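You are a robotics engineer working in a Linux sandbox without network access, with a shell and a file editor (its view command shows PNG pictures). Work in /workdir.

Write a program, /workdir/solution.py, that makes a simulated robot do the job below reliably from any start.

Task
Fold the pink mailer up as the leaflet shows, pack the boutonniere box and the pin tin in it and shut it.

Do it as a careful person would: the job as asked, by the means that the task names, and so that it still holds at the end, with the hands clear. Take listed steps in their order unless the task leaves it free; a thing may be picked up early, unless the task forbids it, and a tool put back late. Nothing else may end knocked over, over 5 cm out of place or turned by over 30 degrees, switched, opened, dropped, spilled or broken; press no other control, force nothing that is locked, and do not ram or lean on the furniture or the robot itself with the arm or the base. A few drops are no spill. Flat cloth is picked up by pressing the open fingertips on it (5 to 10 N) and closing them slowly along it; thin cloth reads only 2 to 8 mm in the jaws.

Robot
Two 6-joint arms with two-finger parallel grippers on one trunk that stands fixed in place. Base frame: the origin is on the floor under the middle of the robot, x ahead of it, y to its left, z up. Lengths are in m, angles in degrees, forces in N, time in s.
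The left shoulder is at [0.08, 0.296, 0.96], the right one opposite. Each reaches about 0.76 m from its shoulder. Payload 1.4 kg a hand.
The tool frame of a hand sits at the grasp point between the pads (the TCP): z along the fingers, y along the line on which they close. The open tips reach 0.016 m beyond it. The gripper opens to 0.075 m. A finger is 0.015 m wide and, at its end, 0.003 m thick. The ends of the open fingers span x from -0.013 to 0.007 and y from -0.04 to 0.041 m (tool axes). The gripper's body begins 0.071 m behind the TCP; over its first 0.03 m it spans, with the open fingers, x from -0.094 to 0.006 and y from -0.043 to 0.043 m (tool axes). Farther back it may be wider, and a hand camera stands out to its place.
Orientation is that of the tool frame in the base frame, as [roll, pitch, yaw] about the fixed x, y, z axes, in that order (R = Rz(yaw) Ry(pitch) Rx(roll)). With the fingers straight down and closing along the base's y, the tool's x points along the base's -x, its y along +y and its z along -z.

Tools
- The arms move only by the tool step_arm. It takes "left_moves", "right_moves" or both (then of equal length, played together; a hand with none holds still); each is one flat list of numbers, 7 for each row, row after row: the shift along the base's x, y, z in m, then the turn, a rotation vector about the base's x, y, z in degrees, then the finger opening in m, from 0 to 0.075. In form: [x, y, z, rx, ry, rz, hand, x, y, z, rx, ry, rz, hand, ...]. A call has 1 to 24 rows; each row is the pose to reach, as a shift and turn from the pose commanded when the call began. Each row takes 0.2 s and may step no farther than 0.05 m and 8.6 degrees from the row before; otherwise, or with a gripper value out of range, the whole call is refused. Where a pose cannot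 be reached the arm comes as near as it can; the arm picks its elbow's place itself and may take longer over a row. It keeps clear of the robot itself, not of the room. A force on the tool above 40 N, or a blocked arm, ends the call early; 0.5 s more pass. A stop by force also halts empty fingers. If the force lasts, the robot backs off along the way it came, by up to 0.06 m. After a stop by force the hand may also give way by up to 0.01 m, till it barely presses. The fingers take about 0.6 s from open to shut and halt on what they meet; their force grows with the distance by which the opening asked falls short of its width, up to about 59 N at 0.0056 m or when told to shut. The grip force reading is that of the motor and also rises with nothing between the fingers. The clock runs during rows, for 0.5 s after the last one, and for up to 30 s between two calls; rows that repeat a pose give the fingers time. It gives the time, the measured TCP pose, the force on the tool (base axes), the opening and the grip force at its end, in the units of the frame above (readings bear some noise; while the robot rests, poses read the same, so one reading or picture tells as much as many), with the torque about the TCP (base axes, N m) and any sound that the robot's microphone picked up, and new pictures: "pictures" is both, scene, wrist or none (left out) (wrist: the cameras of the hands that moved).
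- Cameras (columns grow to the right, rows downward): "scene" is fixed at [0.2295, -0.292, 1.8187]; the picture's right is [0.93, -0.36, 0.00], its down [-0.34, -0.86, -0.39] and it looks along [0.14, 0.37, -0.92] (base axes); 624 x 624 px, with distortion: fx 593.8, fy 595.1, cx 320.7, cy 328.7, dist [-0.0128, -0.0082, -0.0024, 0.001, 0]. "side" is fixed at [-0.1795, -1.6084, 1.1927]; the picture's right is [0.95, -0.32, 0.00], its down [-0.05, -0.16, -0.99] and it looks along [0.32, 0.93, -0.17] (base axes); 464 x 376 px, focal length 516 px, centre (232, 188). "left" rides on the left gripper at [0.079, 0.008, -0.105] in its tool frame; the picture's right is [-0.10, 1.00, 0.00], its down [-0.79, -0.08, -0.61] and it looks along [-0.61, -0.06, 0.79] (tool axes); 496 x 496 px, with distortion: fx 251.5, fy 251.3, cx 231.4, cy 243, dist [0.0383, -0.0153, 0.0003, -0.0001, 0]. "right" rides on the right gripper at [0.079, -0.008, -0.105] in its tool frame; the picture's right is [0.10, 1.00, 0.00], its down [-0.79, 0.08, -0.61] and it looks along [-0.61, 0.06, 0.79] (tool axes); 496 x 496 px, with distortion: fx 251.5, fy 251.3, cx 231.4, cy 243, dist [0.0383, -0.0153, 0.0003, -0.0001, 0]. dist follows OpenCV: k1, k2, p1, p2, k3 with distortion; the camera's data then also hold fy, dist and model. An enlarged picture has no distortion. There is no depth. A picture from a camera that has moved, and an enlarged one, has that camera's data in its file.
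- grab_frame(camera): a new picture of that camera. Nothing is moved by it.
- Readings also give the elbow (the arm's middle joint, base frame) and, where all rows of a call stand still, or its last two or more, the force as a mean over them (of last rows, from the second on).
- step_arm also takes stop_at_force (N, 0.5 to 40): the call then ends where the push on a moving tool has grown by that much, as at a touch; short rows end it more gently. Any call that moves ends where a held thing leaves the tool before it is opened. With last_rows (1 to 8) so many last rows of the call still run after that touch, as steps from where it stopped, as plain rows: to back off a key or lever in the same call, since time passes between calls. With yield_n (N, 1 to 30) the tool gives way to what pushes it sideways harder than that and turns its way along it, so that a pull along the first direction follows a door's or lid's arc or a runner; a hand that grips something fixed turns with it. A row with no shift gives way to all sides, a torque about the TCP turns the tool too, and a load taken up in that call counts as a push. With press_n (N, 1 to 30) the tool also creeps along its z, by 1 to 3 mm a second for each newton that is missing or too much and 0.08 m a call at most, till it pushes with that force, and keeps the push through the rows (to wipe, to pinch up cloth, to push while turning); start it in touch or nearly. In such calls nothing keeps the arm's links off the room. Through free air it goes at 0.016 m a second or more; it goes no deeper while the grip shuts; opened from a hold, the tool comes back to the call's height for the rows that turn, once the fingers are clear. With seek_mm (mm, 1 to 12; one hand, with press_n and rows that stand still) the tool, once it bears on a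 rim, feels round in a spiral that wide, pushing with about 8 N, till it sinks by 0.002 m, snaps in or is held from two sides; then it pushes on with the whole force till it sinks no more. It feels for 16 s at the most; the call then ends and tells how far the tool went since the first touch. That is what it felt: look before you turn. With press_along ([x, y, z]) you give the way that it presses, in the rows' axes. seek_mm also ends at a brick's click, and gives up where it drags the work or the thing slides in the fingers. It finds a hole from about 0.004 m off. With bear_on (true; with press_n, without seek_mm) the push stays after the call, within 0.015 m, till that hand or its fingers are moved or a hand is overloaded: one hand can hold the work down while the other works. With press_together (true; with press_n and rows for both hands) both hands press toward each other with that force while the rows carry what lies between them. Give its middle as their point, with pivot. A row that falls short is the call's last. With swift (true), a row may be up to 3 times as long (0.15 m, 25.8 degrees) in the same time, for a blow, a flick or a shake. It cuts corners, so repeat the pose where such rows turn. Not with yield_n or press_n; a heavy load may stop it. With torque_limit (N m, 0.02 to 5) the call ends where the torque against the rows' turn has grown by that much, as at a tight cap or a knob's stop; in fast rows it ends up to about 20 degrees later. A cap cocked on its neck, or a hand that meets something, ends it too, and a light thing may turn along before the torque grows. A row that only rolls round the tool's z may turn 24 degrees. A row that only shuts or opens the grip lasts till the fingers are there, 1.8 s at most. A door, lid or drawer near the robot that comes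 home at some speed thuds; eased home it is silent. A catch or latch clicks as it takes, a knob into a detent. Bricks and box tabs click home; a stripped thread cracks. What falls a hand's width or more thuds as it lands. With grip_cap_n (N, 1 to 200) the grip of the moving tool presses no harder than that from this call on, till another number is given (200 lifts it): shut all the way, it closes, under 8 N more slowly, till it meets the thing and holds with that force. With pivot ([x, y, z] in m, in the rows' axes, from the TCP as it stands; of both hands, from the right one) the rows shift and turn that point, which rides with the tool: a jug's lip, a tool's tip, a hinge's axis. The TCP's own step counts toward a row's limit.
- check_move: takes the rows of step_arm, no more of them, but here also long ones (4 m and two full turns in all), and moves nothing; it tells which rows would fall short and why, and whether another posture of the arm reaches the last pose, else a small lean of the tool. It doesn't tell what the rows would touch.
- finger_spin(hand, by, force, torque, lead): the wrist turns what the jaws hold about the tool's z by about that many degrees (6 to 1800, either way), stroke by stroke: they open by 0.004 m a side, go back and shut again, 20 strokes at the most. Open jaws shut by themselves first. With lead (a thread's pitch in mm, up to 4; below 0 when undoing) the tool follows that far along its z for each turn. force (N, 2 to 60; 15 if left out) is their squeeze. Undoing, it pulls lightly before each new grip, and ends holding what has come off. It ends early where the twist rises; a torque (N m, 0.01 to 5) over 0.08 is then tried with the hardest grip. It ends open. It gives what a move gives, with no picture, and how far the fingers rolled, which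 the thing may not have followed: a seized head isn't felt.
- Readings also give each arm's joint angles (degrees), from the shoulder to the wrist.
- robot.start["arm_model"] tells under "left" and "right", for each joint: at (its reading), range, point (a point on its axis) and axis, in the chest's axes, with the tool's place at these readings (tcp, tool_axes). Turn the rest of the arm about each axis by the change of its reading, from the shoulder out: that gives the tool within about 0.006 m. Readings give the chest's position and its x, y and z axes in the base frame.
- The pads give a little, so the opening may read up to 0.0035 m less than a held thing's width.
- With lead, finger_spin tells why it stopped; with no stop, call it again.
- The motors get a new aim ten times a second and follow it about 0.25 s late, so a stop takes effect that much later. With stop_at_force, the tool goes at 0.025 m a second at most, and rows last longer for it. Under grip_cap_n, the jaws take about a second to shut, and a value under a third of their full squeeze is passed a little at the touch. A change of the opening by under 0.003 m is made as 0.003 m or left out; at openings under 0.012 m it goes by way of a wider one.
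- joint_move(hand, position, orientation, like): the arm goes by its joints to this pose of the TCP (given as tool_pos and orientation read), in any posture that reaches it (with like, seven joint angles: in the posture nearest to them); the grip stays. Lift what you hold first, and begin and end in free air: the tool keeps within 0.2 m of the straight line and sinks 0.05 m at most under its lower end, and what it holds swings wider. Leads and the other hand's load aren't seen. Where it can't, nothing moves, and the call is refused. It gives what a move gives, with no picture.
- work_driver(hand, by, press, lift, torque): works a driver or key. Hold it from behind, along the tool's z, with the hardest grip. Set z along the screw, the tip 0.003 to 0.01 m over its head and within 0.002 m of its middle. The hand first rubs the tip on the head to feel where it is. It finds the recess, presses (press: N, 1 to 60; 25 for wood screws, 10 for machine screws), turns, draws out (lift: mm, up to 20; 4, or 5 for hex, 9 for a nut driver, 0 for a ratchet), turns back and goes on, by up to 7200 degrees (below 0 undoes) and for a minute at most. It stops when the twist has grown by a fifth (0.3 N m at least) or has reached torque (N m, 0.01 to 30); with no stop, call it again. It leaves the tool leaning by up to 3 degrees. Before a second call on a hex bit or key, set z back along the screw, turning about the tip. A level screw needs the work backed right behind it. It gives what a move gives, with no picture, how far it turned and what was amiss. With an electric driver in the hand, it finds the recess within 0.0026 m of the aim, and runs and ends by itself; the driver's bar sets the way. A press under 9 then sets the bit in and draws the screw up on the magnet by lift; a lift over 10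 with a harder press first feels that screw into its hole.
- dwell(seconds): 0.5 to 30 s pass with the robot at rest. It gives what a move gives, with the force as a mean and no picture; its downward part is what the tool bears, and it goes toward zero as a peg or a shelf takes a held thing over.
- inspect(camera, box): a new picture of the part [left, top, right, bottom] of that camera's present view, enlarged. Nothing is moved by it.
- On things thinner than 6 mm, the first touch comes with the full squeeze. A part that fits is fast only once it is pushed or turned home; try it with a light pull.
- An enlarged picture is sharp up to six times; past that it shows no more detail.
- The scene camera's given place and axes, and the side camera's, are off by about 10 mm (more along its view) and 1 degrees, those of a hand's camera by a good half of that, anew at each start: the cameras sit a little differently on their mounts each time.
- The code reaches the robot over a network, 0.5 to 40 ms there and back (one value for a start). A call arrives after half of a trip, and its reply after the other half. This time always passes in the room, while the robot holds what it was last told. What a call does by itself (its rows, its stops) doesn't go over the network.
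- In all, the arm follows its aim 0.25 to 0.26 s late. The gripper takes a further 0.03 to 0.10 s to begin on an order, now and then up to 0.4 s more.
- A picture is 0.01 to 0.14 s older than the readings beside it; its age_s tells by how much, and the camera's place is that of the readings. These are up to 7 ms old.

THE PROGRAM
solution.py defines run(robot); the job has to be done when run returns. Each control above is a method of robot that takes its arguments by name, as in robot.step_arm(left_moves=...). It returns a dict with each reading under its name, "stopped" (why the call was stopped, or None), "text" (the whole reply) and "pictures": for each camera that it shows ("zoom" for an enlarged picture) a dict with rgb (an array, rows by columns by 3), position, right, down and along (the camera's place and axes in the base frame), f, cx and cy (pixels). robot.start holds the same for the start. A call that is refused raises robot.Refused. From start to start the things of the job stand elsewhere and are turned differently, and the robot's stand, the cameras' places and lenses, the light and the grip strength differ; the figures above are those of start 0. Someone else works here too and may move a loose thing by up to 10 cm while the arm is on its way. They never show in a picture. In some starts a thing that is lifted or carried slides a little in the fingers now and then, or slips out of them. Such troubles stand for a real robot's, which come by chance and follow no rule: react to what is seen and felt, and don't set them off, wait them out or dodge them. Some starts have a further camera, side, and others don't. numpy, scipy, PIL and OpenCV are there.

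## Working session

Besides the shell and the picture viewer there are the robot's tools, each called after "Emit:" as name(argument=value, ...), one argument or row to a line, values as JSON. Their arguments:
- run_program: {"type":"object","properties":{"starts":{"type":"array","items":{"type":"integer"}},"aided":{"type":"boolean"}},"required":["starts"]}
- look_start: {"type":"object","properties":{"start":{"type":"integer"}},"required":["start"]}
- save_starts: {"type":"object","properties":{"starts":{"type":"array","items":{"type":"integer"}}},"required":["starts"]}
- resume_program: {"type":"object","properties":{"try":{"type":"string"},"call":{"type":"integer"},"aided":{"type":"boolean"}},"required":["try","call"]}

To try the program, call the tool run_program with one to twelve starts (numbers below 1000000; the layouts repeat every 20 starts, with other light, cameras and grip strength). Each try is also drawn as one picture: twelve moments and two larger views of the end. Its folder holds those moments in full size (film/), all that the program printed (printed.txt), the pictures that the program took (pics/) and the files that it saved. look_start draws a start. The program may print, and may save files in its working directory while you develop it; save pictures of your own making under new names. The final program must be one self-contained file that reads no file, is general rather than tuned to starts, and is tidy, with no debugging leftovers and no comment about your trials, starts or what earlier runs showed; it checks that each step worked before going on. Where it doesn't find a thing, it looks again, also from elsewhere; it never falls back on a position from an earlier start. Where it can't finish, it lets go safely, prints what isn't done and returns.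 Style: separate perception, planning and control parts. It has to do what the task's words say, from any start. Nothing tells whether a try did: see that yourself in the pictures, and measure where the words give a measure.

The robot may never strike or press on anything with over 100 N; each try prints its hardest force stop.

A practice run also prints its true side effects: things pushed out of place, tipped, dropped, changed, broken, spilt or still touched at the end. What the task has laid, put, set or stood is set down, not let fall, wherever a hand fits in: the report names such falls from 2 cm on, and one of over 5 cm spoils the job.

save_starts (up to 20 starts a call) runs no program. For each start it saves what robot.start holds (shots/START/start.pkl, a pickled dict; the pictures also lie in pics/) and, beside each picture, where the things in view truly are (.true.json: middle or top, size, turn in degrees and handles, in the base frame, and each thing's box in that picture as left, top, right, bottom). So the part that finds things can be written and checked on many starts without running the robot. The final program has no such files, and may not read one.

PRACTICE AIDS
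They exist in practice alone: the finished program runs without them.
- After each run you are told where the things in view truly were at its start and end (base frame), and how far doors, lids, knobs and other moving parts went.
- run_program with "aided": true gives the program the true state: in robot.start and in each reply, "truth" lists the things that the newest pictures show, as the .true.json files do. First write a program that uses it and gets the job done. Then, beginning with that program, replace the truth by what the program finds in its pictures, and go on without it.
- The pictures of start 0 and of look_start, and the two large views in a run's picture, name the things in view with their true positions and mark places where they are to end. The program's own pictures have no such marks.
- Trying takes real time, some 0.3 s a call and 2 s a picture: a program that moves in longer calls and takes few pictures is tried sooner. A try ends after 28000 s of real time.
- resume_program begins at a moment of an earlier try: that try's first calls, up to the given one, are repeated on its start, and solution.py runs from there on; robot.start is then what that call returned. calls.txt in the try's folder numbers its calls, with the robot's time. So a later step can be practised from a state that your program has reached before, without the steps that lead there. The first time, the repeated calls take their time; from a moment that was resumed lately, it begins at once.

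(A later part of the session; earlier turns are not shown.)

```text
truly, parts that move: pink mailer left front ear turns from 90 (shut) to 0 (open) degrees: -0 at the start, -25.7 to 153.4 on the way, 89.5 at the end; pink mailer left inner wall turns from 90 (shut) to 0 (open) degrees: 0 at the start, 0 to 110.1 on the way, 98.3 at the end; pink mailer front wall turns from 90 (shut) to 0 (open) degrees: 0 at the start, 0 to 145.7 on the way, 89.3 at the end; pink mailer left wall top turns from 90 (shut) to 0 (open) degrees: 0 at the start, -1.5 to 98.2 on the way, 81 at the end; pink mailer left outer wall turns from 90 (shut) to 0 (open) degrees: -0 at the start, -0.2 to 90.5 on the way, 89.6 at the end; pink mailer right front ear turns from 90 (shut) to 0 (open) degrees: -0 at the start, -25.7 to 156.3 on the way, 89.5 at the end; pink mailer right outer wall turns from 90 (shut) to 0 (open) degrees: -0 at the start, -0.2 to 90.7 on the way, 89.6 at the end; pink mailer back wall turns from 90 (shut) to 0 (open) degrees: -0 at the start, -0.1 to 145.4 on the way, 91.1 at the end
The mailer is folded, packed and shut.

start 97: the program ran to its end; ended at 1529 s after 1072 calls; force stops 1, the hardest at 40 N; side effects: none; picture: runs/092_start97/film.png
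truly, at the start (base frame, m): pink mailer middle [0.244, 0.007, 0.731], turned -79.0 degrees; boutonniere box middle [0.454, -0.172, 0.742], turned -43.0 degrees; pink mailer inside top [0.247, 0.008, 0.733], turned -79.0 degrees; pin tin middle [0.478, 0.308, 0.739], turned 52.0 degrees; short red rose middle [0.286, 0.509, 0.808], turned -90.0 degrees; short cream rose middle [0.286, 0.433, 0.808], turned -90.0 degrees; short red rose middle [0.196, 0.509, 0.808], turned -90.0 degrees; short cream rose middle [0.196, 0.433, 0.808], turned -90.0 degrees; pink mailer right back ear middle [0.35, -0.084, 0.731], turned to 0.0 degrees (shut 90.0, open 0.0); pink mailer right wall top middle [0.273, -0.147, 0.731], turned to 0.0 degrees (shut 90.0, open 0.0); pink mailer right inner wall middle [0.28, -0.181, 0.731], turned to 0.0 degrees (shut 90.0, open 0.0); pink mailer right outer wall middle [0.266, -0.111, 0.731], turned to -0.0 degrees (shut 90.0, open 0.0); pink mailer right lid wing middle [0.436, -0.059, 0.731], turned to 0.0 degrees (shut 90.0, open 0.0); rose rack middle [0.24, 0.472, 0.755], turned -90.0 degrees; pink mailer back wall middle [0.331, 0.024, 0.731], turned to -0.0 degrees (shut 90.0, open 0.0); pink mailer right front ear middle [0.178, -0.117, 0.731], turned to -0.0 degrees (shut 90.0, open 0.0)
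truly, at the end (base frame, m): pink mailer middle [0.403, -0.019, 0.731], turned -90.0 degrees; boutonniere box middle [0.405, -0.05, 0.745], turned 1.0 degrees; pink mailer inside top [0.407, -0.019, 0.733], turned -90.0 degrees; pin tin middle [0.402, 0.009, 0.742], turned 34.0 degrees; pink mailer right wall top middle [0.402, -0.104, 0.797], turned to 81.2 degrees (shut 90.0, open 0.0); pink mailer left wall top middle [0.404, 0.066, 0.797], turned to 80.6 degrees (shut 90.0, open 0.0); pink mailer right outer wall middle [0.402, -0.108, 0.764], turned to 89.7 degrees (shut 90.0, open 0.0); pink mailer right front ear middle [0.37, -0.104, 0.763], turned to 89.9 degrees (shut 90.0, open 0.0); pink mailer right lid wing middle [0.403, -0.096, 0.771], turned to 90.1 degrees (shut 90.0, open 0.0); pink mailer right inner wall middle [0.402, -0.101, 0.766], turned to 98.1 degrees (shut 90.0, open 0.0); pink mailer left outer wall middle [0.404, 0.069, 0.764], turned to 89.6 degrees (shut 90.0, open 0.0); pink mailer left front ear middle [0.372, 0.066, 0.763], turned to 89.5 degrees (shut 90.0, open 0.0); pink mailer left lid wing middle [0.405, 0.058, 0.771], turned to 89.7 degrees (shut 90.0, open 0.0); pink mailer right back ear middle [0.433, -0.104, 0.762], turned to 90.0 degrees (shut 90.0, open 0.0); pink mailer left inner wall middle [0.404, 0.062, 0.766], turned to 98.6 degrees (shut 90.0, open 0.0); pink mailer left back ear middle [0.434, 0.066, 0.762], turned to 89.5 degrees (shut 90.0, open 0.0)
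truly, parts that move: pink mailer right back ear turns from 90 (shut) to 0 (open) degrees: 0 at the start, -50.5 to 155.6 on the way, 90 at the end; pink mailer right wall top turns from 90 (shut) to 0 (open) degrees: 0 at the start, -1.6 to 98 on the way, 81.2 at the end; pink mailer right inner wall turns from 90 (shut) to 0 (open) degrees: 0 at the start, 0 to 110.4 on the way, 98.1 at the end; pink mailer right outer wall turns from 90 (shut) to 0 (open) degrees: -0 at the start, -0.2 to 90.7 on the way, 89.7 at the end; pink mailer right lid wing turns from 90 (shut) to 0 (open) degrees: 0 at the start, 0 to 154.1 on the way, 90.1 at the end; pink mailer back wall turns from 90 (shut) to 0 (open) degrees: -0 at the start, -0.1 to 145 on the way, 91 at the end; pink mailer right front ear turns from 90 (shut) to 0 (open) degrees: -0 at the start, -26.7 to 155.3 on the way, 89.9 at the end; pink mailer left lid wing turns from 90 (shut) to 0 (open) degrees: 0 at the start, -32.6 to 157 on the way, 89.7 at the end
The mailer is folded, packed and shut.

start 84: the program ran to its end; ended at 1530 s after 1077 calls; force stops 0; side effects: none; picture: runs/092_start84/film.png
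truly, at the start (base frame, m): pink mailer middle [0.299, 0.078, 0.731], turned -95.0 degrees; boutonniere box middle [0.391, -0.16, 0.742], turned -120.0 degrees; pink mailer inside top [0.303, 0.078, 0.733], turned -95.0 degrees; pin tin middle [0.576, 0.253, 0.739], turned -93.0 degrees; pink mailer right outer wall middle [0.289, -0.043, 0.731], turned to -0.0 degrees (shut 90.0, open 0.0); pink mailer right wall top middle [0.286, -0.078, 0.731], turned to 0.0 degrees (shut 90.0, open 0.0); pink mailer left wall top middle [0.311, 0.234, 0.731], turned to 0.0 degrees (shut 90.0, open 0.0); pink mailer left inner wall middle [0.314, 0.27, 0.731], turned to 0.0 degrees (shut 90.0, open 0.0); pink mailer right front ear middle [0.203, -0.025, 0.731], turned to -0.0 degrees (shut 90.0, open 0.0); pink mailer left back ear middle [0.395, 0.181, 0.731], turned to 0.0 degrees (shut 90.0, open 0.0); pink mailer left outer wall middle [0.308, 0.199, 0.731], turned to -0.0 degrees (shut 90.0, open 0.0); pink mailer right inner wall middle [0.283, -0.113, 0.731], turned to 0.0 degrees (shut 90.0, open 0.0); pink mailer right back ear middle [0.377, -0.039, 0.731], turned to 0.0 degrees (shut 90.0, open 0.0); pink mailer front wall middle [0.21, 0.085, 0.731], turned to 0.0 degrees (shut 90.0, open 0.0); short cream rose middle [0.336, 0.483, 0.808], turned -90.0 degrees; pink mailer left lid wing middle [0.483, 0.165, 0.731], turned to 0.0 degrees (shut 90.0, open 0.0)
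truly, at the end (base frame, m): pink mailer middle [0.402, -0.022, 0.732], turned -90.0 degrees; boutonniere box middle [0.404, -0.053, 0.745], turned -180.0 degrees; pink mailer inside top [0.406, -0.022, 0.733], turned -90.0 degrees; pin tin middle [0.402, 0.007, 0.742], turned -92.0 degrees; pink mailer right wall top middle [0.401, -0.107, 0.796], turned to 94.9 degrees (shut 90.0, open 0.0); pink mailer left wall top middle [0.402, 0.063, 0.797], turned to 80.6 degrees (shut 90.0, open 0.0); pink mailer right outer wall middle [0.401, -0.111, 0.764], turned to 89.6 degrees (shut 90.0, open 0.0); pink mailer right front ear middle [0.369, -0.107, 0.763], turned to 89.5 degrees (shut 90.0, open 0.0); pink mailer right inner wall middle [0.401, -0.104, 0.764], turned to 85.4 degrees (shut 90.0, open 0.0); pink mailer right lid wing middle [0.402, -0.098, 0.77], turned to 93.1 degrees (shut 90.0, open 0.0); pink mailer left outer wall middle [0.402, 0.066, 0.764], turned to 89.6 degrees (shut 90.0, open 0.0); pink mailer left front ear middle [0.37, 0.063, 0.763], turned to 89.5 degrees (shut 90.0, open 0.0); pink mailer right back ear middle [0.432, -0.107, 0.762], turned to 89.5 degrees (shut 90.0, open 0.0); pink mailer left inner wall middle [0.402, 0.059, 0.766], turned to 98.6 degrees (shut 90.0, open 0.0); pink mailer left lid wing middle [0.403, 0.054, 0.77], turned to 92.0 degrees (shut 90.0, open 0.0); pink mailer left back ear middle [0.433, 0.063, 0.762], turned to 89.5 degrees (shut 90.0, open 0.0)
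truly, parts that move: pink mailer right outer wall turns from 90 (shut) to 0 (open) degrees: -0 at the start, -0.2 to 91.1 on the way, 89.6 at the end; pink mailer right wall top turns from 90 (shut) to 0 (open) degrees: 0 at the start, -1.6 to 98.2 on the way, 94.9 at the end; pink mailer left wall top turns from 90 (shut) to 0 (open) degrees: 0 at the start, -1.1 to 98.5 on the way, 80.6 at the end; pink mailer left inner wall turns from 90 (shut) to 0 (open) degrees: 0 at the start, -0.1 to 110.4 on the way, 98.6 at the end; pink mailer right front ear turns from 90 (shut) to 0 (open) degrees: -0 at the start, -22.5 to 155.2 on the way, 89.5 at the end; pink mailer left back ear turns from 90 (shut) to 0 (open) degrees: 0 at the start, -53.5 to 156.1 on the way, 89.5 at the end; pink mailer left outer wall turns from 90 (shut) to 0 (open) degrees: -0 at the start, -0.2 to 90.5 on the way, 89.6 at the end; pink mailer right inner wall turns from 90 (shut) to 0 (open) degrees: 0 at the start, -0.1 to 110.5 on the way, 85.4 at the end
The mailer is folded, packed and shut.

start 81: the program ran to its end; ended at 1568 s after 1084 calls; force stops 0; side effects: none; picture: runs/092_start81/film.png
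truly, at the start (base frame, m): pink mailer middle [0.412, 0.027, 0.731], turned -53.0 degrees; boutonniere box middle [0.647, -0.196, 0.742], turned -101.0 degrees; pink mailer inside top [0.416, 0.03, 0.733], turned -53.0 degrees; pin tin middle [0.509, 0.418, 0.739], turned -42.0 degrees; pink mailer left back ear middle [0.415, 0.168, 0.731], turned to 0.0 degrees (shut 90.0, open 0.0); pink mailer left wall top middle [0.317, 0.152, 0.731], turned to 0.0 degrees (shut 90.0, open 0.0); pink mailer left inner wall middle [0.296, 0.18, 0.731], turned to 0.0 degrees (shut 90.0, open 0.0); pink mailer left lid wing middle [0.491, 0.215, 0.731], turned to 0.0 degrees (shut 90.0, open 0.0); pink mailer left outer wall middle [0.339, 0.123, 0.731], turned to -0.0 degrees (shut 90.0, open 0.0); pink mailer back wall middle [0.483, 0.082, 0.731], turned to -0.0 degrees (shut 90.0, open 0.0); short cream rose middle [0.386, 0.483, 0.808], turned -90.0 degrees; pink mailer lid middle [0.552, 0.135, 0.731], turned to -0.0 degrees (shut 90.0, open 0.0); pink mailer left front ear middle [0.276, 0.061, 0.731], turned to -0.0 degrees (shut 90.0, open 0.0); short cream rose middle [0.296, 0.483, 0.808], turned -90.0 degrees; pink mailer tuck flap middle [0.619, 0.186, 0.731], turned to -0.0 degrees (shut 90.0, open 0.0); pink mailer front wall middle [0.342, -0.027, 0.731], turned to 0.0 degrees (shut 90.0, open 0.0)
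truly, at the end (base frame, m): pink mailer middle [0.401, -0.036, 0.732], turned -89.0 degrees; boutonniere box middle [0.404, -0.068, 0.745], turned -178.0 degrees; pink mailer inside top [0.405, -0.036, 0.733], turned -89.0 degrees; pin tin middle [0.399, -0.009, 0.742], turned -100.0 degrees; pink mailer right wall top middle [0.402, -0.121, 0.796], turned to 94.9 degrees (shut 90.0, open 0.0); pink mailer right outer wall middle [0.402, -0.125, 0.764], turned to 89.6 degrees (shut 90.0, open 0.0); pink mailer right front ear middle [0.37, -0.122, 0.763], turned to 89.5 degrees (shut 90.0, open 0.0); pink mailer right lid wing middle [0.403, -0.112, 0.77], turned to 91.7 degrees (shut 90.0, open 0.0); pink mailer right inner wall middle [0.402, -0.118, 0.764], turned to 84.4 degrees (shut 90.0, open 0.0); pink mailer right back ear middle [0.433, -0.121, 0.762], turned to 89.5 degrees (shut 90.0, open 0.0); pink mailer left wall top middle [0.399, 0.049, 0.797], turned to 80.5 degrees (shut 90.0, open 0.0); pink mailer left outer wall middle [0.399, 0.052, 0.764], turned to 89.6 degrees (shut 90.0, open 0.0); pink mailer left front ear middle [0.368, 0.048, 0.763], turned to 89.5 degrees (shut 90.0, open 0.0); pink mailer left inner wall middle [0.4, 0.045, 0.766], turned to 98.8 degrees (shut 90.0, open 0.0); pink mailer left lid wing middle [0.401, 0.04, 0.77], turned to 91.6 degrees (shut 90.0, open 0.0); pink mailer left back ear middle [0.43, 0.049, 0.762], turned to 89.5 degrees (shut 90.0, open 0.0)
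truly, parts that move: pink mailer left back ear turns from 90 (shut) to 0 (open) degrees: 0 at the start, -58.3 to 157.1 on the way, 89.5 at the end; pink mailer left wall top turns from 90 (shut) to 0 (open) degrees: 0 at the start, -1.9 to 98.3 on the way, 80.5 at the end; pink mailer left inner wall turns from 90 (shut) to 0 (open) degrees: 0 at the start, 0 to 110 on the way, 98.8 at the end; pink mailer left lid wing turns from 90 (shut) to 0 (open) degrees: 0 at the start, -32.9 to 154.1 on the way, 91.6 at the end; pink mailer left outer wall turns from 90 (shut) to 0 (open) degrees: -0 at the start, -0.1 to 90.5 on the way, 89.6 at the end; pink mailer back wall turns from 90 (shut) to 0 (open) degrees: -0 at the start, -0.1 to 145.2 on the way, 91 at the end; pink mailer lid turns from 90 (shut) to 0 (open) degrees: -0 at the start, -8.5 to 91.4 on the way, 91.4 at the end; pink mailer left front ear turns from 90 (shut) to 0 (open) degrees: -0 at the start, -14.6 to 154.2 on the way, 89.5 at the end
The mailer is folded, packed and shut.

start 85: the program ran to its end; ended at 1496 s after 1051 calls; force stops 0; side effects: none; picture: runs/092_start85/film.png
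truly, at the start (base frame, m): pink mailer middle [0.301, 0.092, 0.731], turned -95.0 degrees; boutonniere box middle [0.494, -0.122, 0.742], turned -41.0 degrees; pink mailer inside top [0.305, 0.092, 0.733], turned -95.0 degrees; pin tin middle [0.287, 0.394, 0.739], turned 136.0 degrees; pink mailer left wall top middle [0.314, 0.248, 0.731], turned to 0.0 degrees (shut 90.0, open 0.0); pink mailer left outer wall middle [0.311, 0.212, 0.731], turned to -0.0 degrees (shut 90.0, open 0.0); pink mailer left inner wall middle [0.316, 0.283, 0.731], turned to 0.0 degrees (shut 90.0, open 0.0); pink mailer left back ear middle [0.397, 0.195, 0.731], turned to 0.0 degrees (shut 90.0, open 0.0); pink mailer left front ear middle [0.223, 0.209, 0.731], turned to -0.0 degrees (shut 90.0, open 0.0); pink mailer back wall middle [0.39, 0.085, 0.731], turned to -0.0 degrees (shut 90.0, open 0.0); pink mailer left lid wing middle [0.485, 0.178, 0.731], turned to 0.0 degrees (shut 90.0, open 0.0); short cream rose middle [0.286, 0.483, 0.808], turned -90.0 degrees; pink mailer front wall middle [0.213, 0.099, 0.731], turned to 0.0 degrees (shut 90.0, open 0.0); short cream rose middle [0.196, 0.483, 0.808], turned -90.0 degrees; pink mailer lid middle [0.477, 0.078, 0.731], turned to -0.0 degrees (shut 90.0, open 0.0); pink mailer right back ear middle [0.38, -0.025, 0.731], turned to 0.0 degrees (shut 90.0, open 0.0)
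truly, at the end (base frame, m): pink mailer middle [0.391, -0.017, 0.731], turned -88.0 degrees; boutonniere box middle [0.393, -0.048, 0.745], turned 2.0 degrees; pink mailer inside top [0.395, -0.017, 0.733], turned -88.0 degrees; pin tin middle [0.39, 0.011, 0.742], turned 39.0 degrees; pink mailer left wall top middle [0.389, 0.068, 0.797], turned to 80.7 degrees (shut 90.0, open 0.0); pink mailer right wall top middle [0.393, -0.103, 0.797], turned to 80.9 degrees (shut 90.0, open 0.0); pink mailer left outer wall middle [0.389, 0.071, 0.764], turned to 89.6 degrees (shut 90.0, open 0.0); pink mailer right outer wall middle [0.393, -0.106, 0.764], turned to 89.7 degrees (shut 90.0, open 0.0); pink mailer left inner wall middle [0.389, 0.064, 0.766], turned to 98.6 degrees (shut 90.0, open 0.0); pink mailer left front ear middle [0.357, 0.067, 0.763], turned to 89.5 degrees (shut 90.0, open 0.0); pink mailer left lid wing middle [0.39, 0.059, 0.77], turned to 92.5 degrees (shut 90.0, open 0.0); pink mailer left back ear middle [0.42, 0.069, 0.762], turned to 89.5 degrees (shut 90.0, open 0.0); pink mailer right inner wall middle [0.393, -0.099, 0.766], turned to 98.4 degrees (shut 90.0, open 0.0); pink mailer right lid wing middle [0.394, -0.094, 0.77], turned to 90.7 degrees (shut 90.0, open 0.0); pink mailer right back ear middle [0.424, -0.101, 0.762], turned to 89.9 degrees (shut 90.0, open 0.0); pink mailer lid middle [0.391, -0.017, 0.794], turned to 91.4 degrees (shut 90.0, open 0.0)
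truly, parts that move: pink mailer left wall top turns from 90 (shut) to 0 (open) degrees: 0 at the start, -1.5 to 97.6 on the way, 80.7 at the end; pink mailer left outer wall turns from 90 (shut) to 0 (open) degrees: -0 at the start, -0.2 to 91.3 on the way, 89.6 at the end; pink mailer left inner wall turns from 90 (shut) to 0 (open) degrees: 0 at the start, 0 to 110.4 on the way, 98.6 at the end; pink mailer left back ear turns from 90 (shut) to 0 (open) degrees: 0 at the start, -51.8 to 156.8 on the way, 89.5 at the end; pink mailer left front ear turns from 90 (shut) to 0 (open) degrees: -0 at the start, -17.8 to 153.4 on the way, 89.5 at the end; pink mailer back wall turns from 90 (shut) to 0 (open) degrees: -0 at the start, -0.1 to 145.5 on the way, 91 at the end; pink mailer left lid wing turns from 90 (shut) to 0 (open) degrees: 0 at the start, 0 to 155.3 on the way, 92.5 at the end; pink mailer front wall turns from 90 (shut) to 0 (open) degrees: 0 at the start, 0 to 142.8 on the way, 89.4 at the end
The mailer is folded, packed and shut.

start 69: the program ran to its end; ended at 1497 s after 1070 calls; force stops 0; side effects: none; picture: runs/092_start69/film.png
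truly, at the start (base frame, m): pink mailer middle [0.3, 0.096, 0.731], turned -94.0 degrees; boutonniere box middle [0.432, -0.177, 0.742], turned -165.0 degrees; pink mailer inside top [0.304, 0.095, 0.733], turned -94.0 degrees; pin tin middle [0.28, 0.375, 0.739], turned -76.0 degrees; pink mailer right outer wall middle [0.292, -0.025, 0.731], turned to -0.0 degrees (shut 90.0, open 0.0); short cream rose middle [0.336, 0.483, 0.808], turned -90.0 degrees; pink mailer right wall top middle [0.29, -0.061, 0.731], turned to 0.0 degrees (shut 90.0, open 0.0); pink mailer right inner wall middle [0.287, -0.096, 0.731], turned to 0.0 degrees (shut 90.0, open 0.0); pink mailer right front ear middle [0.205, -0.008, 0.731], turned to -0.0 degrees (shut 90.0, open 0.0); pink mailer left inner wall middle [0.313, 0.287, 0.731], turned to 0.0 degrees (shut 90.0, open 0.0); pink mailer right back ear middle [0.38, -0.02, 0.731], turned to 0.0 degrees (shut 90.0, open 0.0); pink mailer left wall top middle [0.311, 0.252, 0.731], turned to 0.0 degrees (shut 90.0, open 0.0); pink mailer left back ear middle [0.395, 0.199, 0.731], turned to 0.0 degrees (shut 90.0, open 0.0); pink mailer left outer wall middle [0.309, 0.216, 0.731], turned to -0.0 degrees (shut 90.0, open 0.0); short cream rose middle [0.246, 0.483, 0.808], turned -90.0 degrees; pink mailer front wall middle [0.212, 0.102, 0.731], turned to 0.0 degrees (shut 90.0, open 0.0)
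truly, at the end (base frame, m): pink mailer middle [0.404, -0.012, 0.731], turned -88.0 degrees; boutonniere box middle [0.406, -0.043, 0.745], turned -178.0 degrees; pink mailer inside top [0.408, -0.012, 0.733], turned -88.0 degrees; pin tin middle [0.403, 0.016, 0.742], turned -154.0 degrees; pink mailer right wall top middle [0.406, -0.097, 0.797], turned to 81.5 degrees (shut 90.0, open 0.0); pink mailer left wall top middle [0.401, 0.073, 0.797], turned to 80.6 degrees (shut 90.0, open 0.0); pink mailer right outer wall middle [0.406, -0.1, 0.764], turned to 89.6 degrees (shut 90.0, open 0.0); pink mailer left outer wall middle [0.401, 0.076, 0.764], turned to 89.6 degrees (shut 90.0, open 0.0); pink mailer right front ear middle [0.374, -0.098, 0.763], turned to 89.5 degrees (shut 90.0, open 0.0); pink mailer right inner wall middle [0.406, -0.093, 0.766], turned to 97.8 degrees (shut 90.0, open 0.0); pink mailer right lid wing middle [0.407, -0.088, 0.77], turned to 92.5 degrees (shut 90.0, open 0.0); pink mailer left front ear middle [0.37, 0.072, 0.763], turned to 89.5 degrees (shut 90.0, open 0.0); pink mailer left inner wall middle [0.401, 0.069, 0.766], turned to 98.7 degrees (shut 90.0, open 0.0); pink mailer left lid wing middle [0.403, 0.064, 0.77], turned to 91.5 degrees (shut 90.0, open 0.0); pink mailer left back ear middle [0.432, 0.074, 0.762], turned to 89.5 degrees (shut 90.0, open 0.0); pink mailer right back ear middle [0.437, -0.096, 0.762], turned to 89.5 degrees (shut 90.0, open 0.0)
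truly, parts that move: pink mailer right outer wall turns from 90 (shut) to 0 (open) degrees: -0 at the start, -0.2 to 92.1 on the way, 89.6 at the end; pink mailer right wall top turns from 90 (shut) to 0 (open) degrees: 0 at the start, -1.1 to 97.6 on the way, 81.5 at the end; pink mailer right inner wall turns from 90 (shut) to 0 (open) degrees: 0 at the start, -0.1 to 110.4 on the way, 97.8 at the end; pink mailer right front ear turns from 90 (shut) to 0 (open) degrees: -0 at the start, -20.6 to 153.9 on the way, 89.5 at the end; pink mailer left inner wall turns from 90 (shut) to 0 (open) degrees: 0 at the start, 0 to 110.2 on the way, 98.7 at the end; pink mailer right back ear turns from 90 (shut) to 0 (open) degrees: 0 at the start, -53.6 to 156.6 on the way, 89.5 at the end; pink mailer left wall top turns from 90 (shut) to 0 (open) degrees: 0 at the start, -1.5 to 98.9 on the way, 80.6 at the end; pink mailer left back ear turns from 90 (shut) to 0 (open) degrees: 0 at the start, -53.6 to 157.1 on the way, 89.5 at the end
The mailer is folded, packed and shut.

start 73: the program ran to its end; ended at 1479 s after 1063 calls; force stops 1, the hardest at 40 N; side effects: none; picture: runs/092_start73/film.png
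truly, at the start (base frame, m): pink mailer middle [0.394, -0.077, 0.731], turned -64.0 degrees; boutonniere box middle [0.489, -0.34, 0.742], turned 12.0 degrees; pink mailer inside top [0.397, -0.075, 0.733], turned -64.0 degrees; pin tin middle [0.59, 0.391, 0.739], turned -145.0 degrees; short red rose middle [0.296, 0.459, 0.808], turned -90.0 degrees; short cream rose middle [0.296, 0.383, 0.808], turned -90.0 degrees; short red rose middle [0.386, 0.459, 0.808], turned -90.0 degrees; short cream rose middle [0.386, 0.383, 0.808], turned -90.0 degrees; pink mailer right front ear middle [0.364, -0.214, 0.731], turned to -0.0 degrees (shut 90.0, open 0.0); pink mailer right wall top middle [0.463, -0.217, 0.731], turned to 0.0 degrees (shut 90.0, open 0.0); pink mailer right outer wall middle [0.447, -0.185, 0.731], turned to -0.0 degrees (shut 90.0, open 0.0); pink mailer right inner wall middle [0.479, -0.249, 0.731], turned to 0.0 degrees (shut 90.0, open 0.0); rose rack middle [0.34, 0.422, 0.755], turned -90.0 degrees; pink mailer front wall middle [0.314, -0.116, 0.731], turned to 0.0 degrees (shut 90.0, open 0.0); pink mailer right back ear middle [0.521, -0.136, 0.731], turned to 0.0 degrees (shut 90.0, open 0.0); tube cap middle [0.34, 0.582, 0.736], turned -90.0 degrees
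truly, at the end (base frame, m): pink mailer middle [0.4, -0.016, 0.731], turned -91.0 degrees; boutonniere box middle [0.402, -0.047, 0.745], turned 0.0 degrees; pink mailer inside top [0.404, -0.016, 0.733], turned -91.0 degrees; pin tin middle [0.401, 0.012, 0.742], turned 155.0 degrees; short cream rose middle [0.386, 0.383, 0.808], turned -90.0 degrees; pink mailer left wall top middle [0.401, 0.069, 0.797], turned to 82.5 degrees (shut 90.0, open 0.0); pink mailer right wall top middle [0.399, -0.101, 0.797], turned to 81.9 degrees (shut 90.0, open 0.0); short cream rose middle [0.296, 0.383, 0.808], turned -90.0 degrees; pink mailer left outer wall middle [0.402, 0.073, 0.764], turned to 89.6 degrees (shut 90.0, open 0.0); pink mailer left front ear middle [0.37, 0.07, 0.763], turned to 89.5 degrees (shut 90.0, open 0.0); pink mailer left lid wing middle [0.403, 0.061, 0.77], turned to 89.1 degrees (shut 90.0, open 0.0); pink mailer left inner wall middle [0.401, 0.065, 0.765], turned to 96.8 degrees (shut 90.0, open 0.0); pink mailer right outer wall middle [0.399, -0.104, 0.764], turned to 89.6 degrees (shut 90.0, open 0.0); pink mailer right front ear middle [0.367, -0.1, 0.763], turned to 89.8 degrees (shut 90.0, open 0.0); pink mailer left back ear middle [0.432, 0.069, 0.762], turned to 89.5 degrees (shut 90.0, open 0.0); pink mailer right inner wall middle [0.399, -0.097, 0.765], turned to 97.4 degrees (shut 90.0, open 0.0)
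truly, parts that move: pink mailer right front ear turns from 90 (shut) to 0 (open) degrees: -0 at the start, -21.1 to 155.3 on the way, 89.8 at the end; pink mailer right wall top turns from 90 (shut) to 0 (open) degrees: 0 at the start, -1.5 to 98 on the way, 81.9 at the end; pink mailer right outer wall turns from 90 (shut) to 0 (open) degrees: -0 at the start, -0.1 to 91.2 on the way, 89.6 at the end; pink mailer right inner wall turns from 90 (shut) to 0 (open) degrees: 0 at the start, -0.2 to 109.7 on the way, 97.4 at the end; pink mailer front wall turns from 90 (shut) to 0 (open) degrees: 0 at the start, 0 to 144 on the way, 89.3 at the end; pink mailer right back ear turns from 90 (shut) to 0 (open) degrees: 0 at the start, -42.8 to 156 on the way, 89.9 at the end; pink mailer left inner wall turns from 90 (shut) to 0 (open) degrees: 0 at the start, 0 to 110.3 on the way, 96.8 at the end; pink mailer left wall top turns from 90 (shut) to 0 (open) degrees: 0 at the start, -1.3 to 98.2 on the way, 82.5 at the end
The mailer is folded, packed and shut.

start 74: the program ran to its end; ended at 1425 s after 1031 calls; force stops 0; side effects: none; picture: runs/092_start74/film.png
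truly, at the start (base frame, m): pink mailer middle [0.443, 0.188, 0.731], turned -91.0 degrees; boutonniere box middle [0.59, -0.098, 0.742], turned 175.0 degrees; pink mailer inside top [0.447, 0.188, 0.733], turned -91.0 degrees; pin tin middle [0.621, 0.407, 0.739], turned -133.0 degrees; short cream rose middle [0.346, 0.533, 0.808], turned -90.0 degrees; short red rose middle [0.346, 0.609, 0.808], turned -90.0 degrees; short cream rose middle [0.436, 0.533, 0.808], turned -90.0 degrees; short red rose middle [0.436, 0.609, 0.808], turned -90.0 degrees; rose rack middle [0.39, 0.572, 0.755], turned -90.0 degrees; pink mailer left front ear middle [0.357, 0.299, 0.731], turned to -0.0 degrees (shut 90.0, open 0.0); tube cap middle [0.39, 0.732, 0.736], turned -90.0 degrees; pink mailer left inner wall middle [0.445, 0.38, 0.731], turned to 0.0 degrees (shut 90.0, open 0.0); pink mailer left wall top middle [0.445, 0.345, 0.731], turned to 0.0 degrees (shut 90.0, open 0.0); tube cap middle [0.39, 0.792, 0.736], turned -90.0 degrees; pink mailer left outer wall middle [0.444, 0.309, 0.731], turned to -0.0 degrees (shut 90.0, open 0.0)
truly, at the end (base frame, m): pink mailer middle [0.4, 0.023, 0.731], turned -87.0 degrees; boutonniere box middle [0.406, -0.007, 0.745], turned -177.0 degrees; pink mailer inside top [0.404, 0.023, 0.733], turned -87.0 degrees; pin tin middle [0.4, 0.051, 0.742], turned -131.0 degrees; pink mailer right wall top middle [0.404, -0.062, 0.797], turned to 81.0 degrees (shut 90.0, open 0.0); pink mailer left wall top middle [0.396, 0.108, 0.797], turned to 80.6 degrees (shut 90.0, open 0.0); pink mailer right outer wall middle [0.405, -0.065, 0.764], turned to 89.6 degrees (shut 90.0, open 0.0); pink mailer left outer wall middle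 [0.396, 0.112, 0.764], turned to 89.6 degrees (shut 90.0, open 0.0); pink mailer right front ear middle [0.373, -0.063, 0.763], turned to 89.7 degrees (shut 90.0, open 0.0); pink mailer right inner wall middle [0.404, -0.058, 0.766], turned to 98.3 degrees (shut 90.0, open 0.0); pink mailer right lid wing middle [0.405, -0.054, 0.77], turned to 90.2 degrees (shut 90.0, open 0.0); pink mailer left front ear middle [0.364, 0.107, 0.763], turned to 89.5 degrees (shut 90.0, open 0.0); pink mailer left inner wall middle [0.396, 0.105, 0.766], turned to 98.7 degrees (shut 90.0, open 0.0); pink mailer left lid wing middle [0.398, 0.099, 0.77], turned to 91.8 degrees (shut 90.0, open 0.0); pink mailer left back ear middle [0.427, 0.11, 0.762], turned to 89.5 degrees (shut 90.0, open 0.0); pink mailer right back ear middle [0.435, -0.06, 0.762], turned to 89.6 degrees (shut 90.0, open 0.0)
truly, parts that move: pink mailer left front ear turns from 90 (shut) to 0 (open) degrees: -0 at the start, -24.9 to 152.6 on the way, 89.5 at the end; pink mailer left inner wall turns from 90 (shut) to 0 (open) degrees: 0 at the start, 0 to 110.2 on the way, 98.7 at the end; pink mailer left wall top turns from 90 (shut) to 0 (open) degrees: 0 at the start, -0.8 to 99.1 on the way, 80.6 at the end; pink mailer left outer wall turns from 90 (shut) to 0 (open) degrees: -0 at the start, -0.2 to 90.5 on the way, 89.6 at the end; pink mailer front wall turns from 90 (shut) to 0 (open) degrees: 0 at the start, 0 to 145.4 on the way, 89.4 at the end; pink mailer right front ear turns from 90 (shut) to 0 (open) degrees: -0 at the start, -24.9 to 157 on the way, 89.7 at the end; pink mailer right outer wall turns from 90 (shut) to 0 (open) degrees: -0 at the start, -0.2 to 91.1 on the way, 89.6 at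 the end; pink mailer back wall turns from 90 (shut) to 0 (open) degrees: -0 at the start, -0.1 to 148.9 on the way, 91 at the end
The mailer is folded, packed and shut.

start 99: the program ran to its end; ended at 1517 s after 1071 calls; force stops 0; side effects: none; picture: runs/092_start99/film.png
truly, at the start (base frame, m): pink mailer middle [0.387, 0.118, 0.731], turned -123.0 degrees; boutonniere box middle [0.55, -0.2, 0.742], turned -56.0 degrees; pink mailer inside top [0.39, 0.116, 0.733], turned -123.0 degrees; pin tin middle [0.375, 0.327, 0.739], turned 10.0 degrees; pink mailer left front ear middle [0.374, 0.258, 0.731], turned to -0.0 degrees (shut 90.0, open 0.0); short cream rose middle [0.296, 0.483, 0.808], turned -90.0 degrees; short cream rose middle [0.386, 0.483, 0.808], turned -90.0 degrees; pink mailer front wall middle [0.313, 0.167, 0.731], turned to 0.0 degrees (shut 90.0, open 0.0); pink mailer left outer wall middle [0.453, 0.22, 0.731], turned to -0.0 degrees (shut 90.0, open 0.0); pink mailer left wall top middle [0.473, 0.25, 0.731], turned to 0.0 degrees (shut 90.0, open 0.0); pink mailer left inner wall middle [0.492, 0.279, 0.731], turned to 0.0 degrees (shut 90.0, open 0.0); short red rose middle [0.386, 0.559, 0.808], turned -90.0 degrees; rose rack middle [0.34, 0.522, 0.755], turned -90.0 degrees; pink mailer left back ear middle [0.521, 0.162, 0.731], turned to 0.0 degrees (shut 90.0, open 0.0); pink mailer right front ear middle [0.253, 0.075, 0.731], turned to -0.0 degrees (shut 90.0, open 0.0); pink mailer back wall middle [0.462, 0.069, 0.731], turned to -0.0 degrees (shut 90.0, open 0.0)
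truly, at the end (base frame, m): pink mailer middle [0.394, -0.01, 0.731], turned -88.0 degrees; boutonniere box middle [0.398, -0.042, 0.745], turned 2.0 degrees; pink mailer inside top [0.398, -0.01, 0.733], turned -88.0 degrees; pin tin middle [0.392, 0.018, 0.742], turned -27.0 degrees; pink mailer left wall top middle [0.392, 0.075, 0.797], turned to 80.6 degrees (shut 90.0, open 0.0); pink mailer right wall top middle [0.397, -0.095, 0.797], turned to 80.7 degrees (shut 90.0, open 0.0); pink mailer left outer wall middle [0.392, 0.078, 0.764], turned to 89.6 degrees (shut 90.0, open 0.0); pink mailer right outer wall middle [0.397, -0.099, 0.764], turned to 89.7 degrees (shut 90.0, open 0.0); pink mailer left inner wall middle [0.392, 0.071, 0.766], turned to 98.7 degrees (shut 90.0, open 0.0); pink mailer left front ear middle [0.36, 0.074, 0.763], turned to 89.5 degrees (shut 90.0, open 0.0); pink mailer left lid wing middle [0.394, 0.066, 0.77], turned to 92.0 degrees (shut 90.0, open 0.0); pink mailer right front ear middle [0.365, -0.096, 0.763], turned to 89.8 degrees (shut 90.0, open 0.0); pink mailer left back ear middle [0.423, 0.076, 0.762], turned to 89.5 degrees (shut 90.0, open 0.0); pink mailer right inner wall middle [0.397, -0.091, 0.766], turned to 98.6 degrees (shut 90.0, open 0.0); pink mailer right lid wing middle [0.398, -0.086, 0.77], turned to 91.3 degrees (shut 90.0, open 0.0); pink mailer right back ear middle [0.428, -0.094, 0.762], turned to 90.0 degrees (shut 90.0, open 0.0)
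truly, parts that move: pink mailer left front ear turns from 90 (shut) to 0 (open) degrees: -0 at the start, -19.4 to 154.3 on the way, 89.5 at the end; pink mailer front wall turns from 90 (shut) to 0 (open) degrees: 0 at the start, 0 to 143.3 on the way, 89.4 at the end; pink mailer left outer wall turns from 90 (shut) to 0 (open) degrees: -0 at the start, -0.2 to 91.5 on the way, 89.6 at the end; pink mailer left wall top turns from 90 (shut) to 0 (open) degrees: 0 at the start, -1.9 to 98.6 on the way, 80.6 at the end; pink mailer left inner wall turns from 90 (shut) to 0 (open) degrees: 0 at the start, 0 to 110 on the way, 98.7 at the end; pink mailer left back ear turns from 90 (shut) to 0 (open) degrees: 0 at the start, -46.2 to 155.1 on the way, 89.5 at the end; pink mailer right front ear turns from 90 (shut) to 0 (open) degrees: -0 at the start, -19.1 to 154.3 on the way, 89.8 at the end; pink mailer back wall turns from 90 (shut) to 0 (open) degrees: -0 at the start, -0.1 to 145.2 on the way, 91 at the end
The mailer is folded, packed and shut.

start 70: the program ran to its end; ended at 1464 s after 1015 calls; force stops 0; side effects: none; picture: runs/092_start70/film.png
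truly, at the start (base frame, m): pink mailer middle [0.317, 0.058, 0.731], turned -116.0 degrees; boutonniere box middle [0.242, -0.27, 0.742], turned 94.0 degrees; pink mailer inside top [0.321, 0.056, 0.733], turned -116.0 degrees; pin tin middle [0.494, 0.301, 0.739], turned 105.0 degrees; short red rose middle [0.246, 0.459, 0.808], turned -90.0 degrees; short red rose middle [0.336, 0.459, 0.808], turned -90.0 degrees; short cream rose middle [0.246, 0.383, 0.808], turned -90.0 degrees; short cream rose middle [0.336, 0.383, 0.808], turned -90.0 degrees; pink mailer right back ear middle [0.349, -0.079, 0.731], turned to 0.0 degrees (shut 90.0, open 0.0); pink mailer right outer wall middle [0.265, -0.051, 0.731], turned to -0.0 degrees (shut 90.0, open 0.0); pink mailer right wall top middle [0.249, -0.084, 0.731], turned to 0.0 degrees (shut 90.0, open 0.0); pink mailer right inner wall middle [0.234, -0.115, 0.731], turned to 0.0 degrees (shut 90.0, open 0.0); pink mailer back wall middle [0.398, 0.019, 0.731], turned to -0.0 degrees (shut 90.0, open 0.0); pink mailer right lid wing middle [0.433, -0.11, 0.731], turned to 0.0 degrees (shut 90.0, open 0.0); rose rack middle [0.29, 0.422, 0.755], turned -90.0 degrees; pink mailer right front ear middle [0.191, -0.004, 0.731], turned to -0.0 degrees (shut 90.0, open 0.0)
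truly, at the end (base frame, m): pink mailer middle [0.388, -0.011, 0.731], turned -87.0 degrees; boutonniere box middle [0.394, -0.041, 0.745], turned 3.0 degrees; pink mailer inside top [0.392, -0.01, 0.733], turned -87.0 degrees; pin tin middle [0.386, 0.017, 0.742], turned -173.0 degrees; short cream rose middle [0.336, 0.383, 0.808], turned -90.0 degrees; pink mailer right wall top middle [0.392, -0.096, 0.796], turned to 93.8 degrees (shut 90.0, open 0.0); pink mailer left wall top middle [0.384, 0.074, 0.797], turned to 80.7 degrees (shut 90.0, open 0.0); short cream rose middle [0.246, 0.383, 0.808], turned -90.0 degrees; pink mailer right outer wall middle [0.392, -0.099, 0.764], turned to 89.6 degrees (shut 90.0, open 0.0); pink mailer left outer wall middle [0.384, 0.078, 0.764], turned to 89.6 degrees (shut 90.0, open 0.0); pink mailer right lid wing middle [0.393, -0.087, 0.77], turned to 91.8 degrees (shut 90.0, open 0.0); pink mailer right inner wall middle [0.392, -0.092, 0.764], turned to 85.6 degrees (shut 90.0, open 0.0); pink mailer left inner wall middle [0.384, 0.071, 0.766], turned to 98.5 degrees (shut 90.0, open 0.0); pink mailer left front ear middle [0.352, 0.073, 0.763], turned to 89.5 degrees (shut 90.0, open 0.0); pink mailer right back ear middle [0.423, -0.094, 0.762], turned to 89.5 degrees (shut 90.0, open 0.0); pink mailer left lid wing middle [0.386, 0.065, 0.77], turned to 92.5 degrees (shut 90.0, open 0.0)
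truly, parts that move: pink mailer right back ear turns from 90 (shut) to 0 (open) degrees: 0 at the start, -53.9 to 155.7 on the way, 89.5 at the end; pink mailer right outer wall turns from 90 (shut) to 0 (open) degrees: -0 at the start, -0.2 to 90.5 on the way, 89.6 at the end; pink mailer right wall top turns from 90 (shut) to 0 (open) degrees: 0 at the start, -1.8 to 98.3 on the way, 93.8 at the end; pink mailer right inner wall turns from 90 (shut) to 0 (open) degrees: 0 at the start, 0 to 109.7 on the way, 85.6 at the end; pink mailer back wall turns from 90 (shut) to 0 (open) degrees: -0 at the start, -0.1 to 145.7 on the way, 91 at the end; pink mailer right lid wing turns from 90 (shut) to 0 (open) degrees: 0 at the start, -33.2 to 154.2 on the way, 91.8 at the end; pink mailer right front ear turns from 90 (shut) to 0 (open) degrees: -0 at the start, -20.5 to 153.2 on the way, 89.5 at the end; pink mailer left wall top turns from 90 (shut) to 0 (open) degrees: 0 at the start, -1 to 98.4 on the way, 80.7 at the end
The mailer is folded, packed and shut.
```

```bash
cd /workdir && cmp solution.py sol_092.py && echo same && python3 -m py_compile solution.py && echo compiles && wc -l solution.py && ls runs | grep '^092' && ls runs/092_start97 && grep -nE "open\(|pickle|imwrite|\.save\(|truth|np\.load|imread" solution.py | head; for d in runs/092_*; do echo "== $d"; tail -n 4 $d/printed.txt; done
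```

```text
same
compiles
2671 solution.py
092_start69
092_start70
092_start73
092_start74
092_start81
092_start82
092_start84
092_start85
092_start92
092_start97
092_start98
092_start99
calls.txt
film
film.png
pics
printed.txt
solution.py
== runs/092_start69
The mailer is folded, packed and shut.
== runs/092_start70
The mailer is folded, packed and shut.
== runs/092_start73
The mailer is folded, packed and shut.
== runs/092_start74
The mailer is folded, packed and shut.
== runs/092_start81
The mailer is folded, packed and shut.
== runs/092_start82
The mailer is folded, packed and shut.
== runs/092_start84
The mailer is folded, packed and shut.
== runs/092_start85
The mailer is folded, packed and shut.
== runs/092_start92
The mailer is folded, packed and shut.
== runs/092_start97
The mailer is folded, packed and shut.
== runs/092_start98
The mailer is folded, packed and shut.
== runs/092_start99
The mailer is folded, packed and shut.
```

View /workdir/runs/092_start97/film.png

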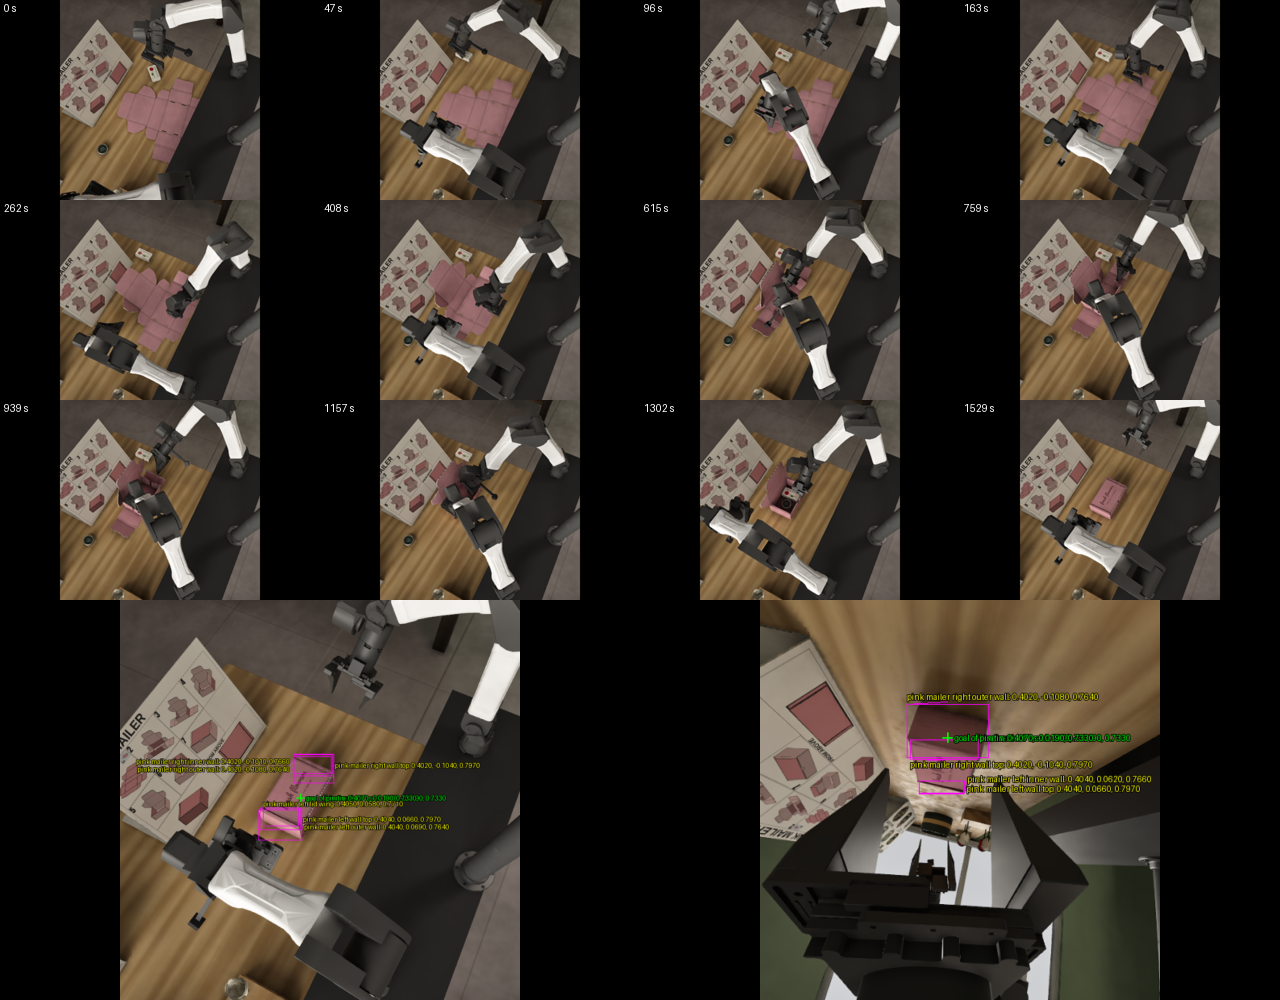

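View /workdir/runs/092_start73/film.png

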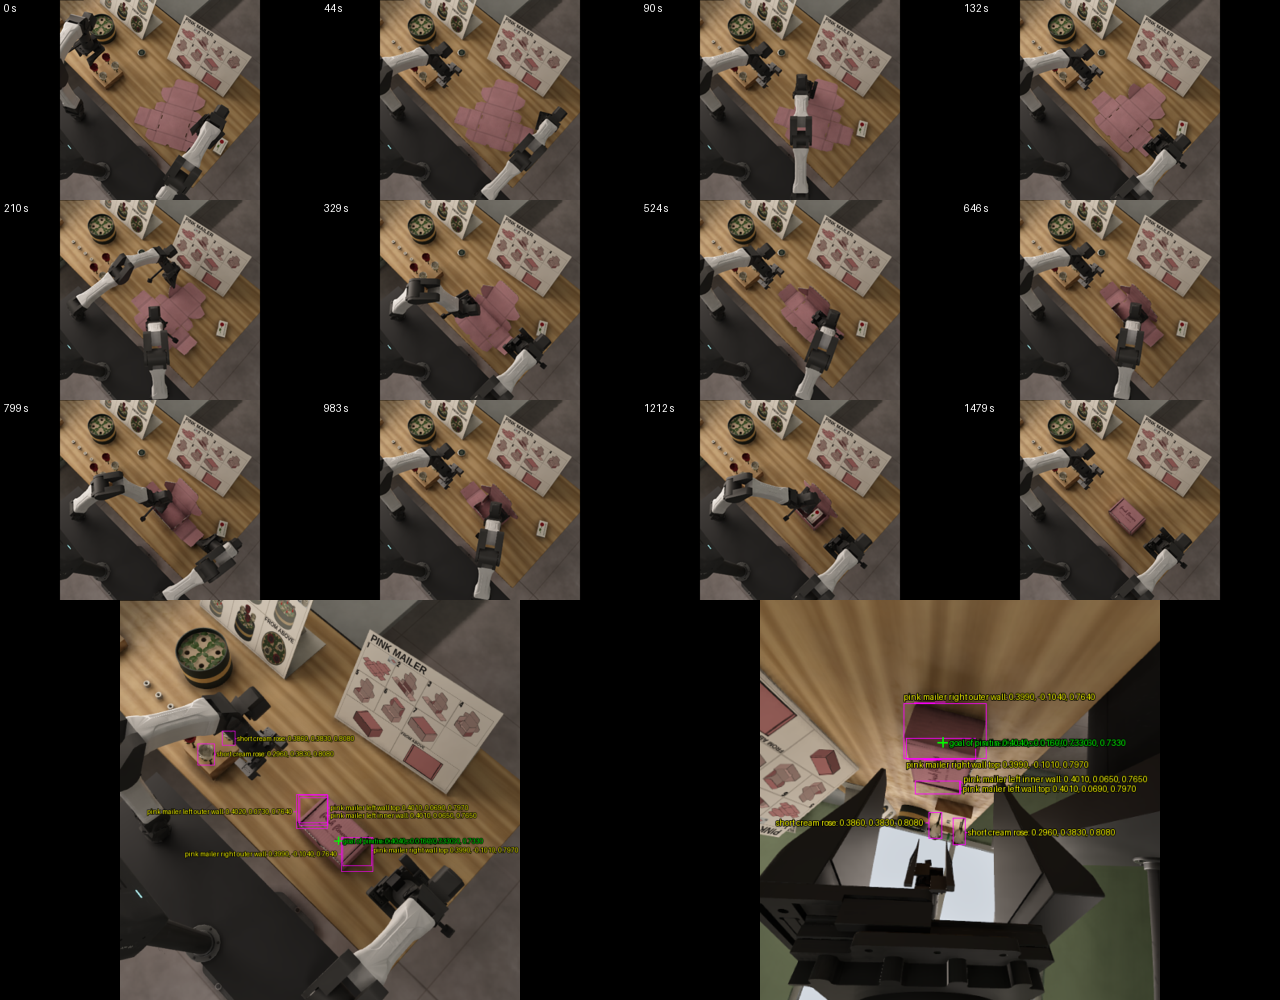

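```bash
cd /workdir && for s in 97 73; do echo "== $s"; grep -niE "stop|force|block" runs/092_start$s/calls.txt | grep -v stop_at_force | head -10; head -n 5 runs/092_start$s/calls.txt; wc -l runs/092_start$s/calls.txt; cat runs/092_start$s/printed.txt | head -40; done
```

```text
== 97
1 3.5 s step_arm
2 3.5 s grab_frame
3 3.7 s inspect
4 6.7 s step_arm
5 8.0 s step_arm
1072 runs/092_start97/calls.txt
The mailer is folded, packed and shut.
== 73
1 3.0 s step_arm
2 3.1 s grab_frame
3 3.4 s inspect
4 6.4 s step_arm
5 7.8 s step_arm
1063 runs/092_start73/calls.txt
The mailer is folded, packed and shut.
```

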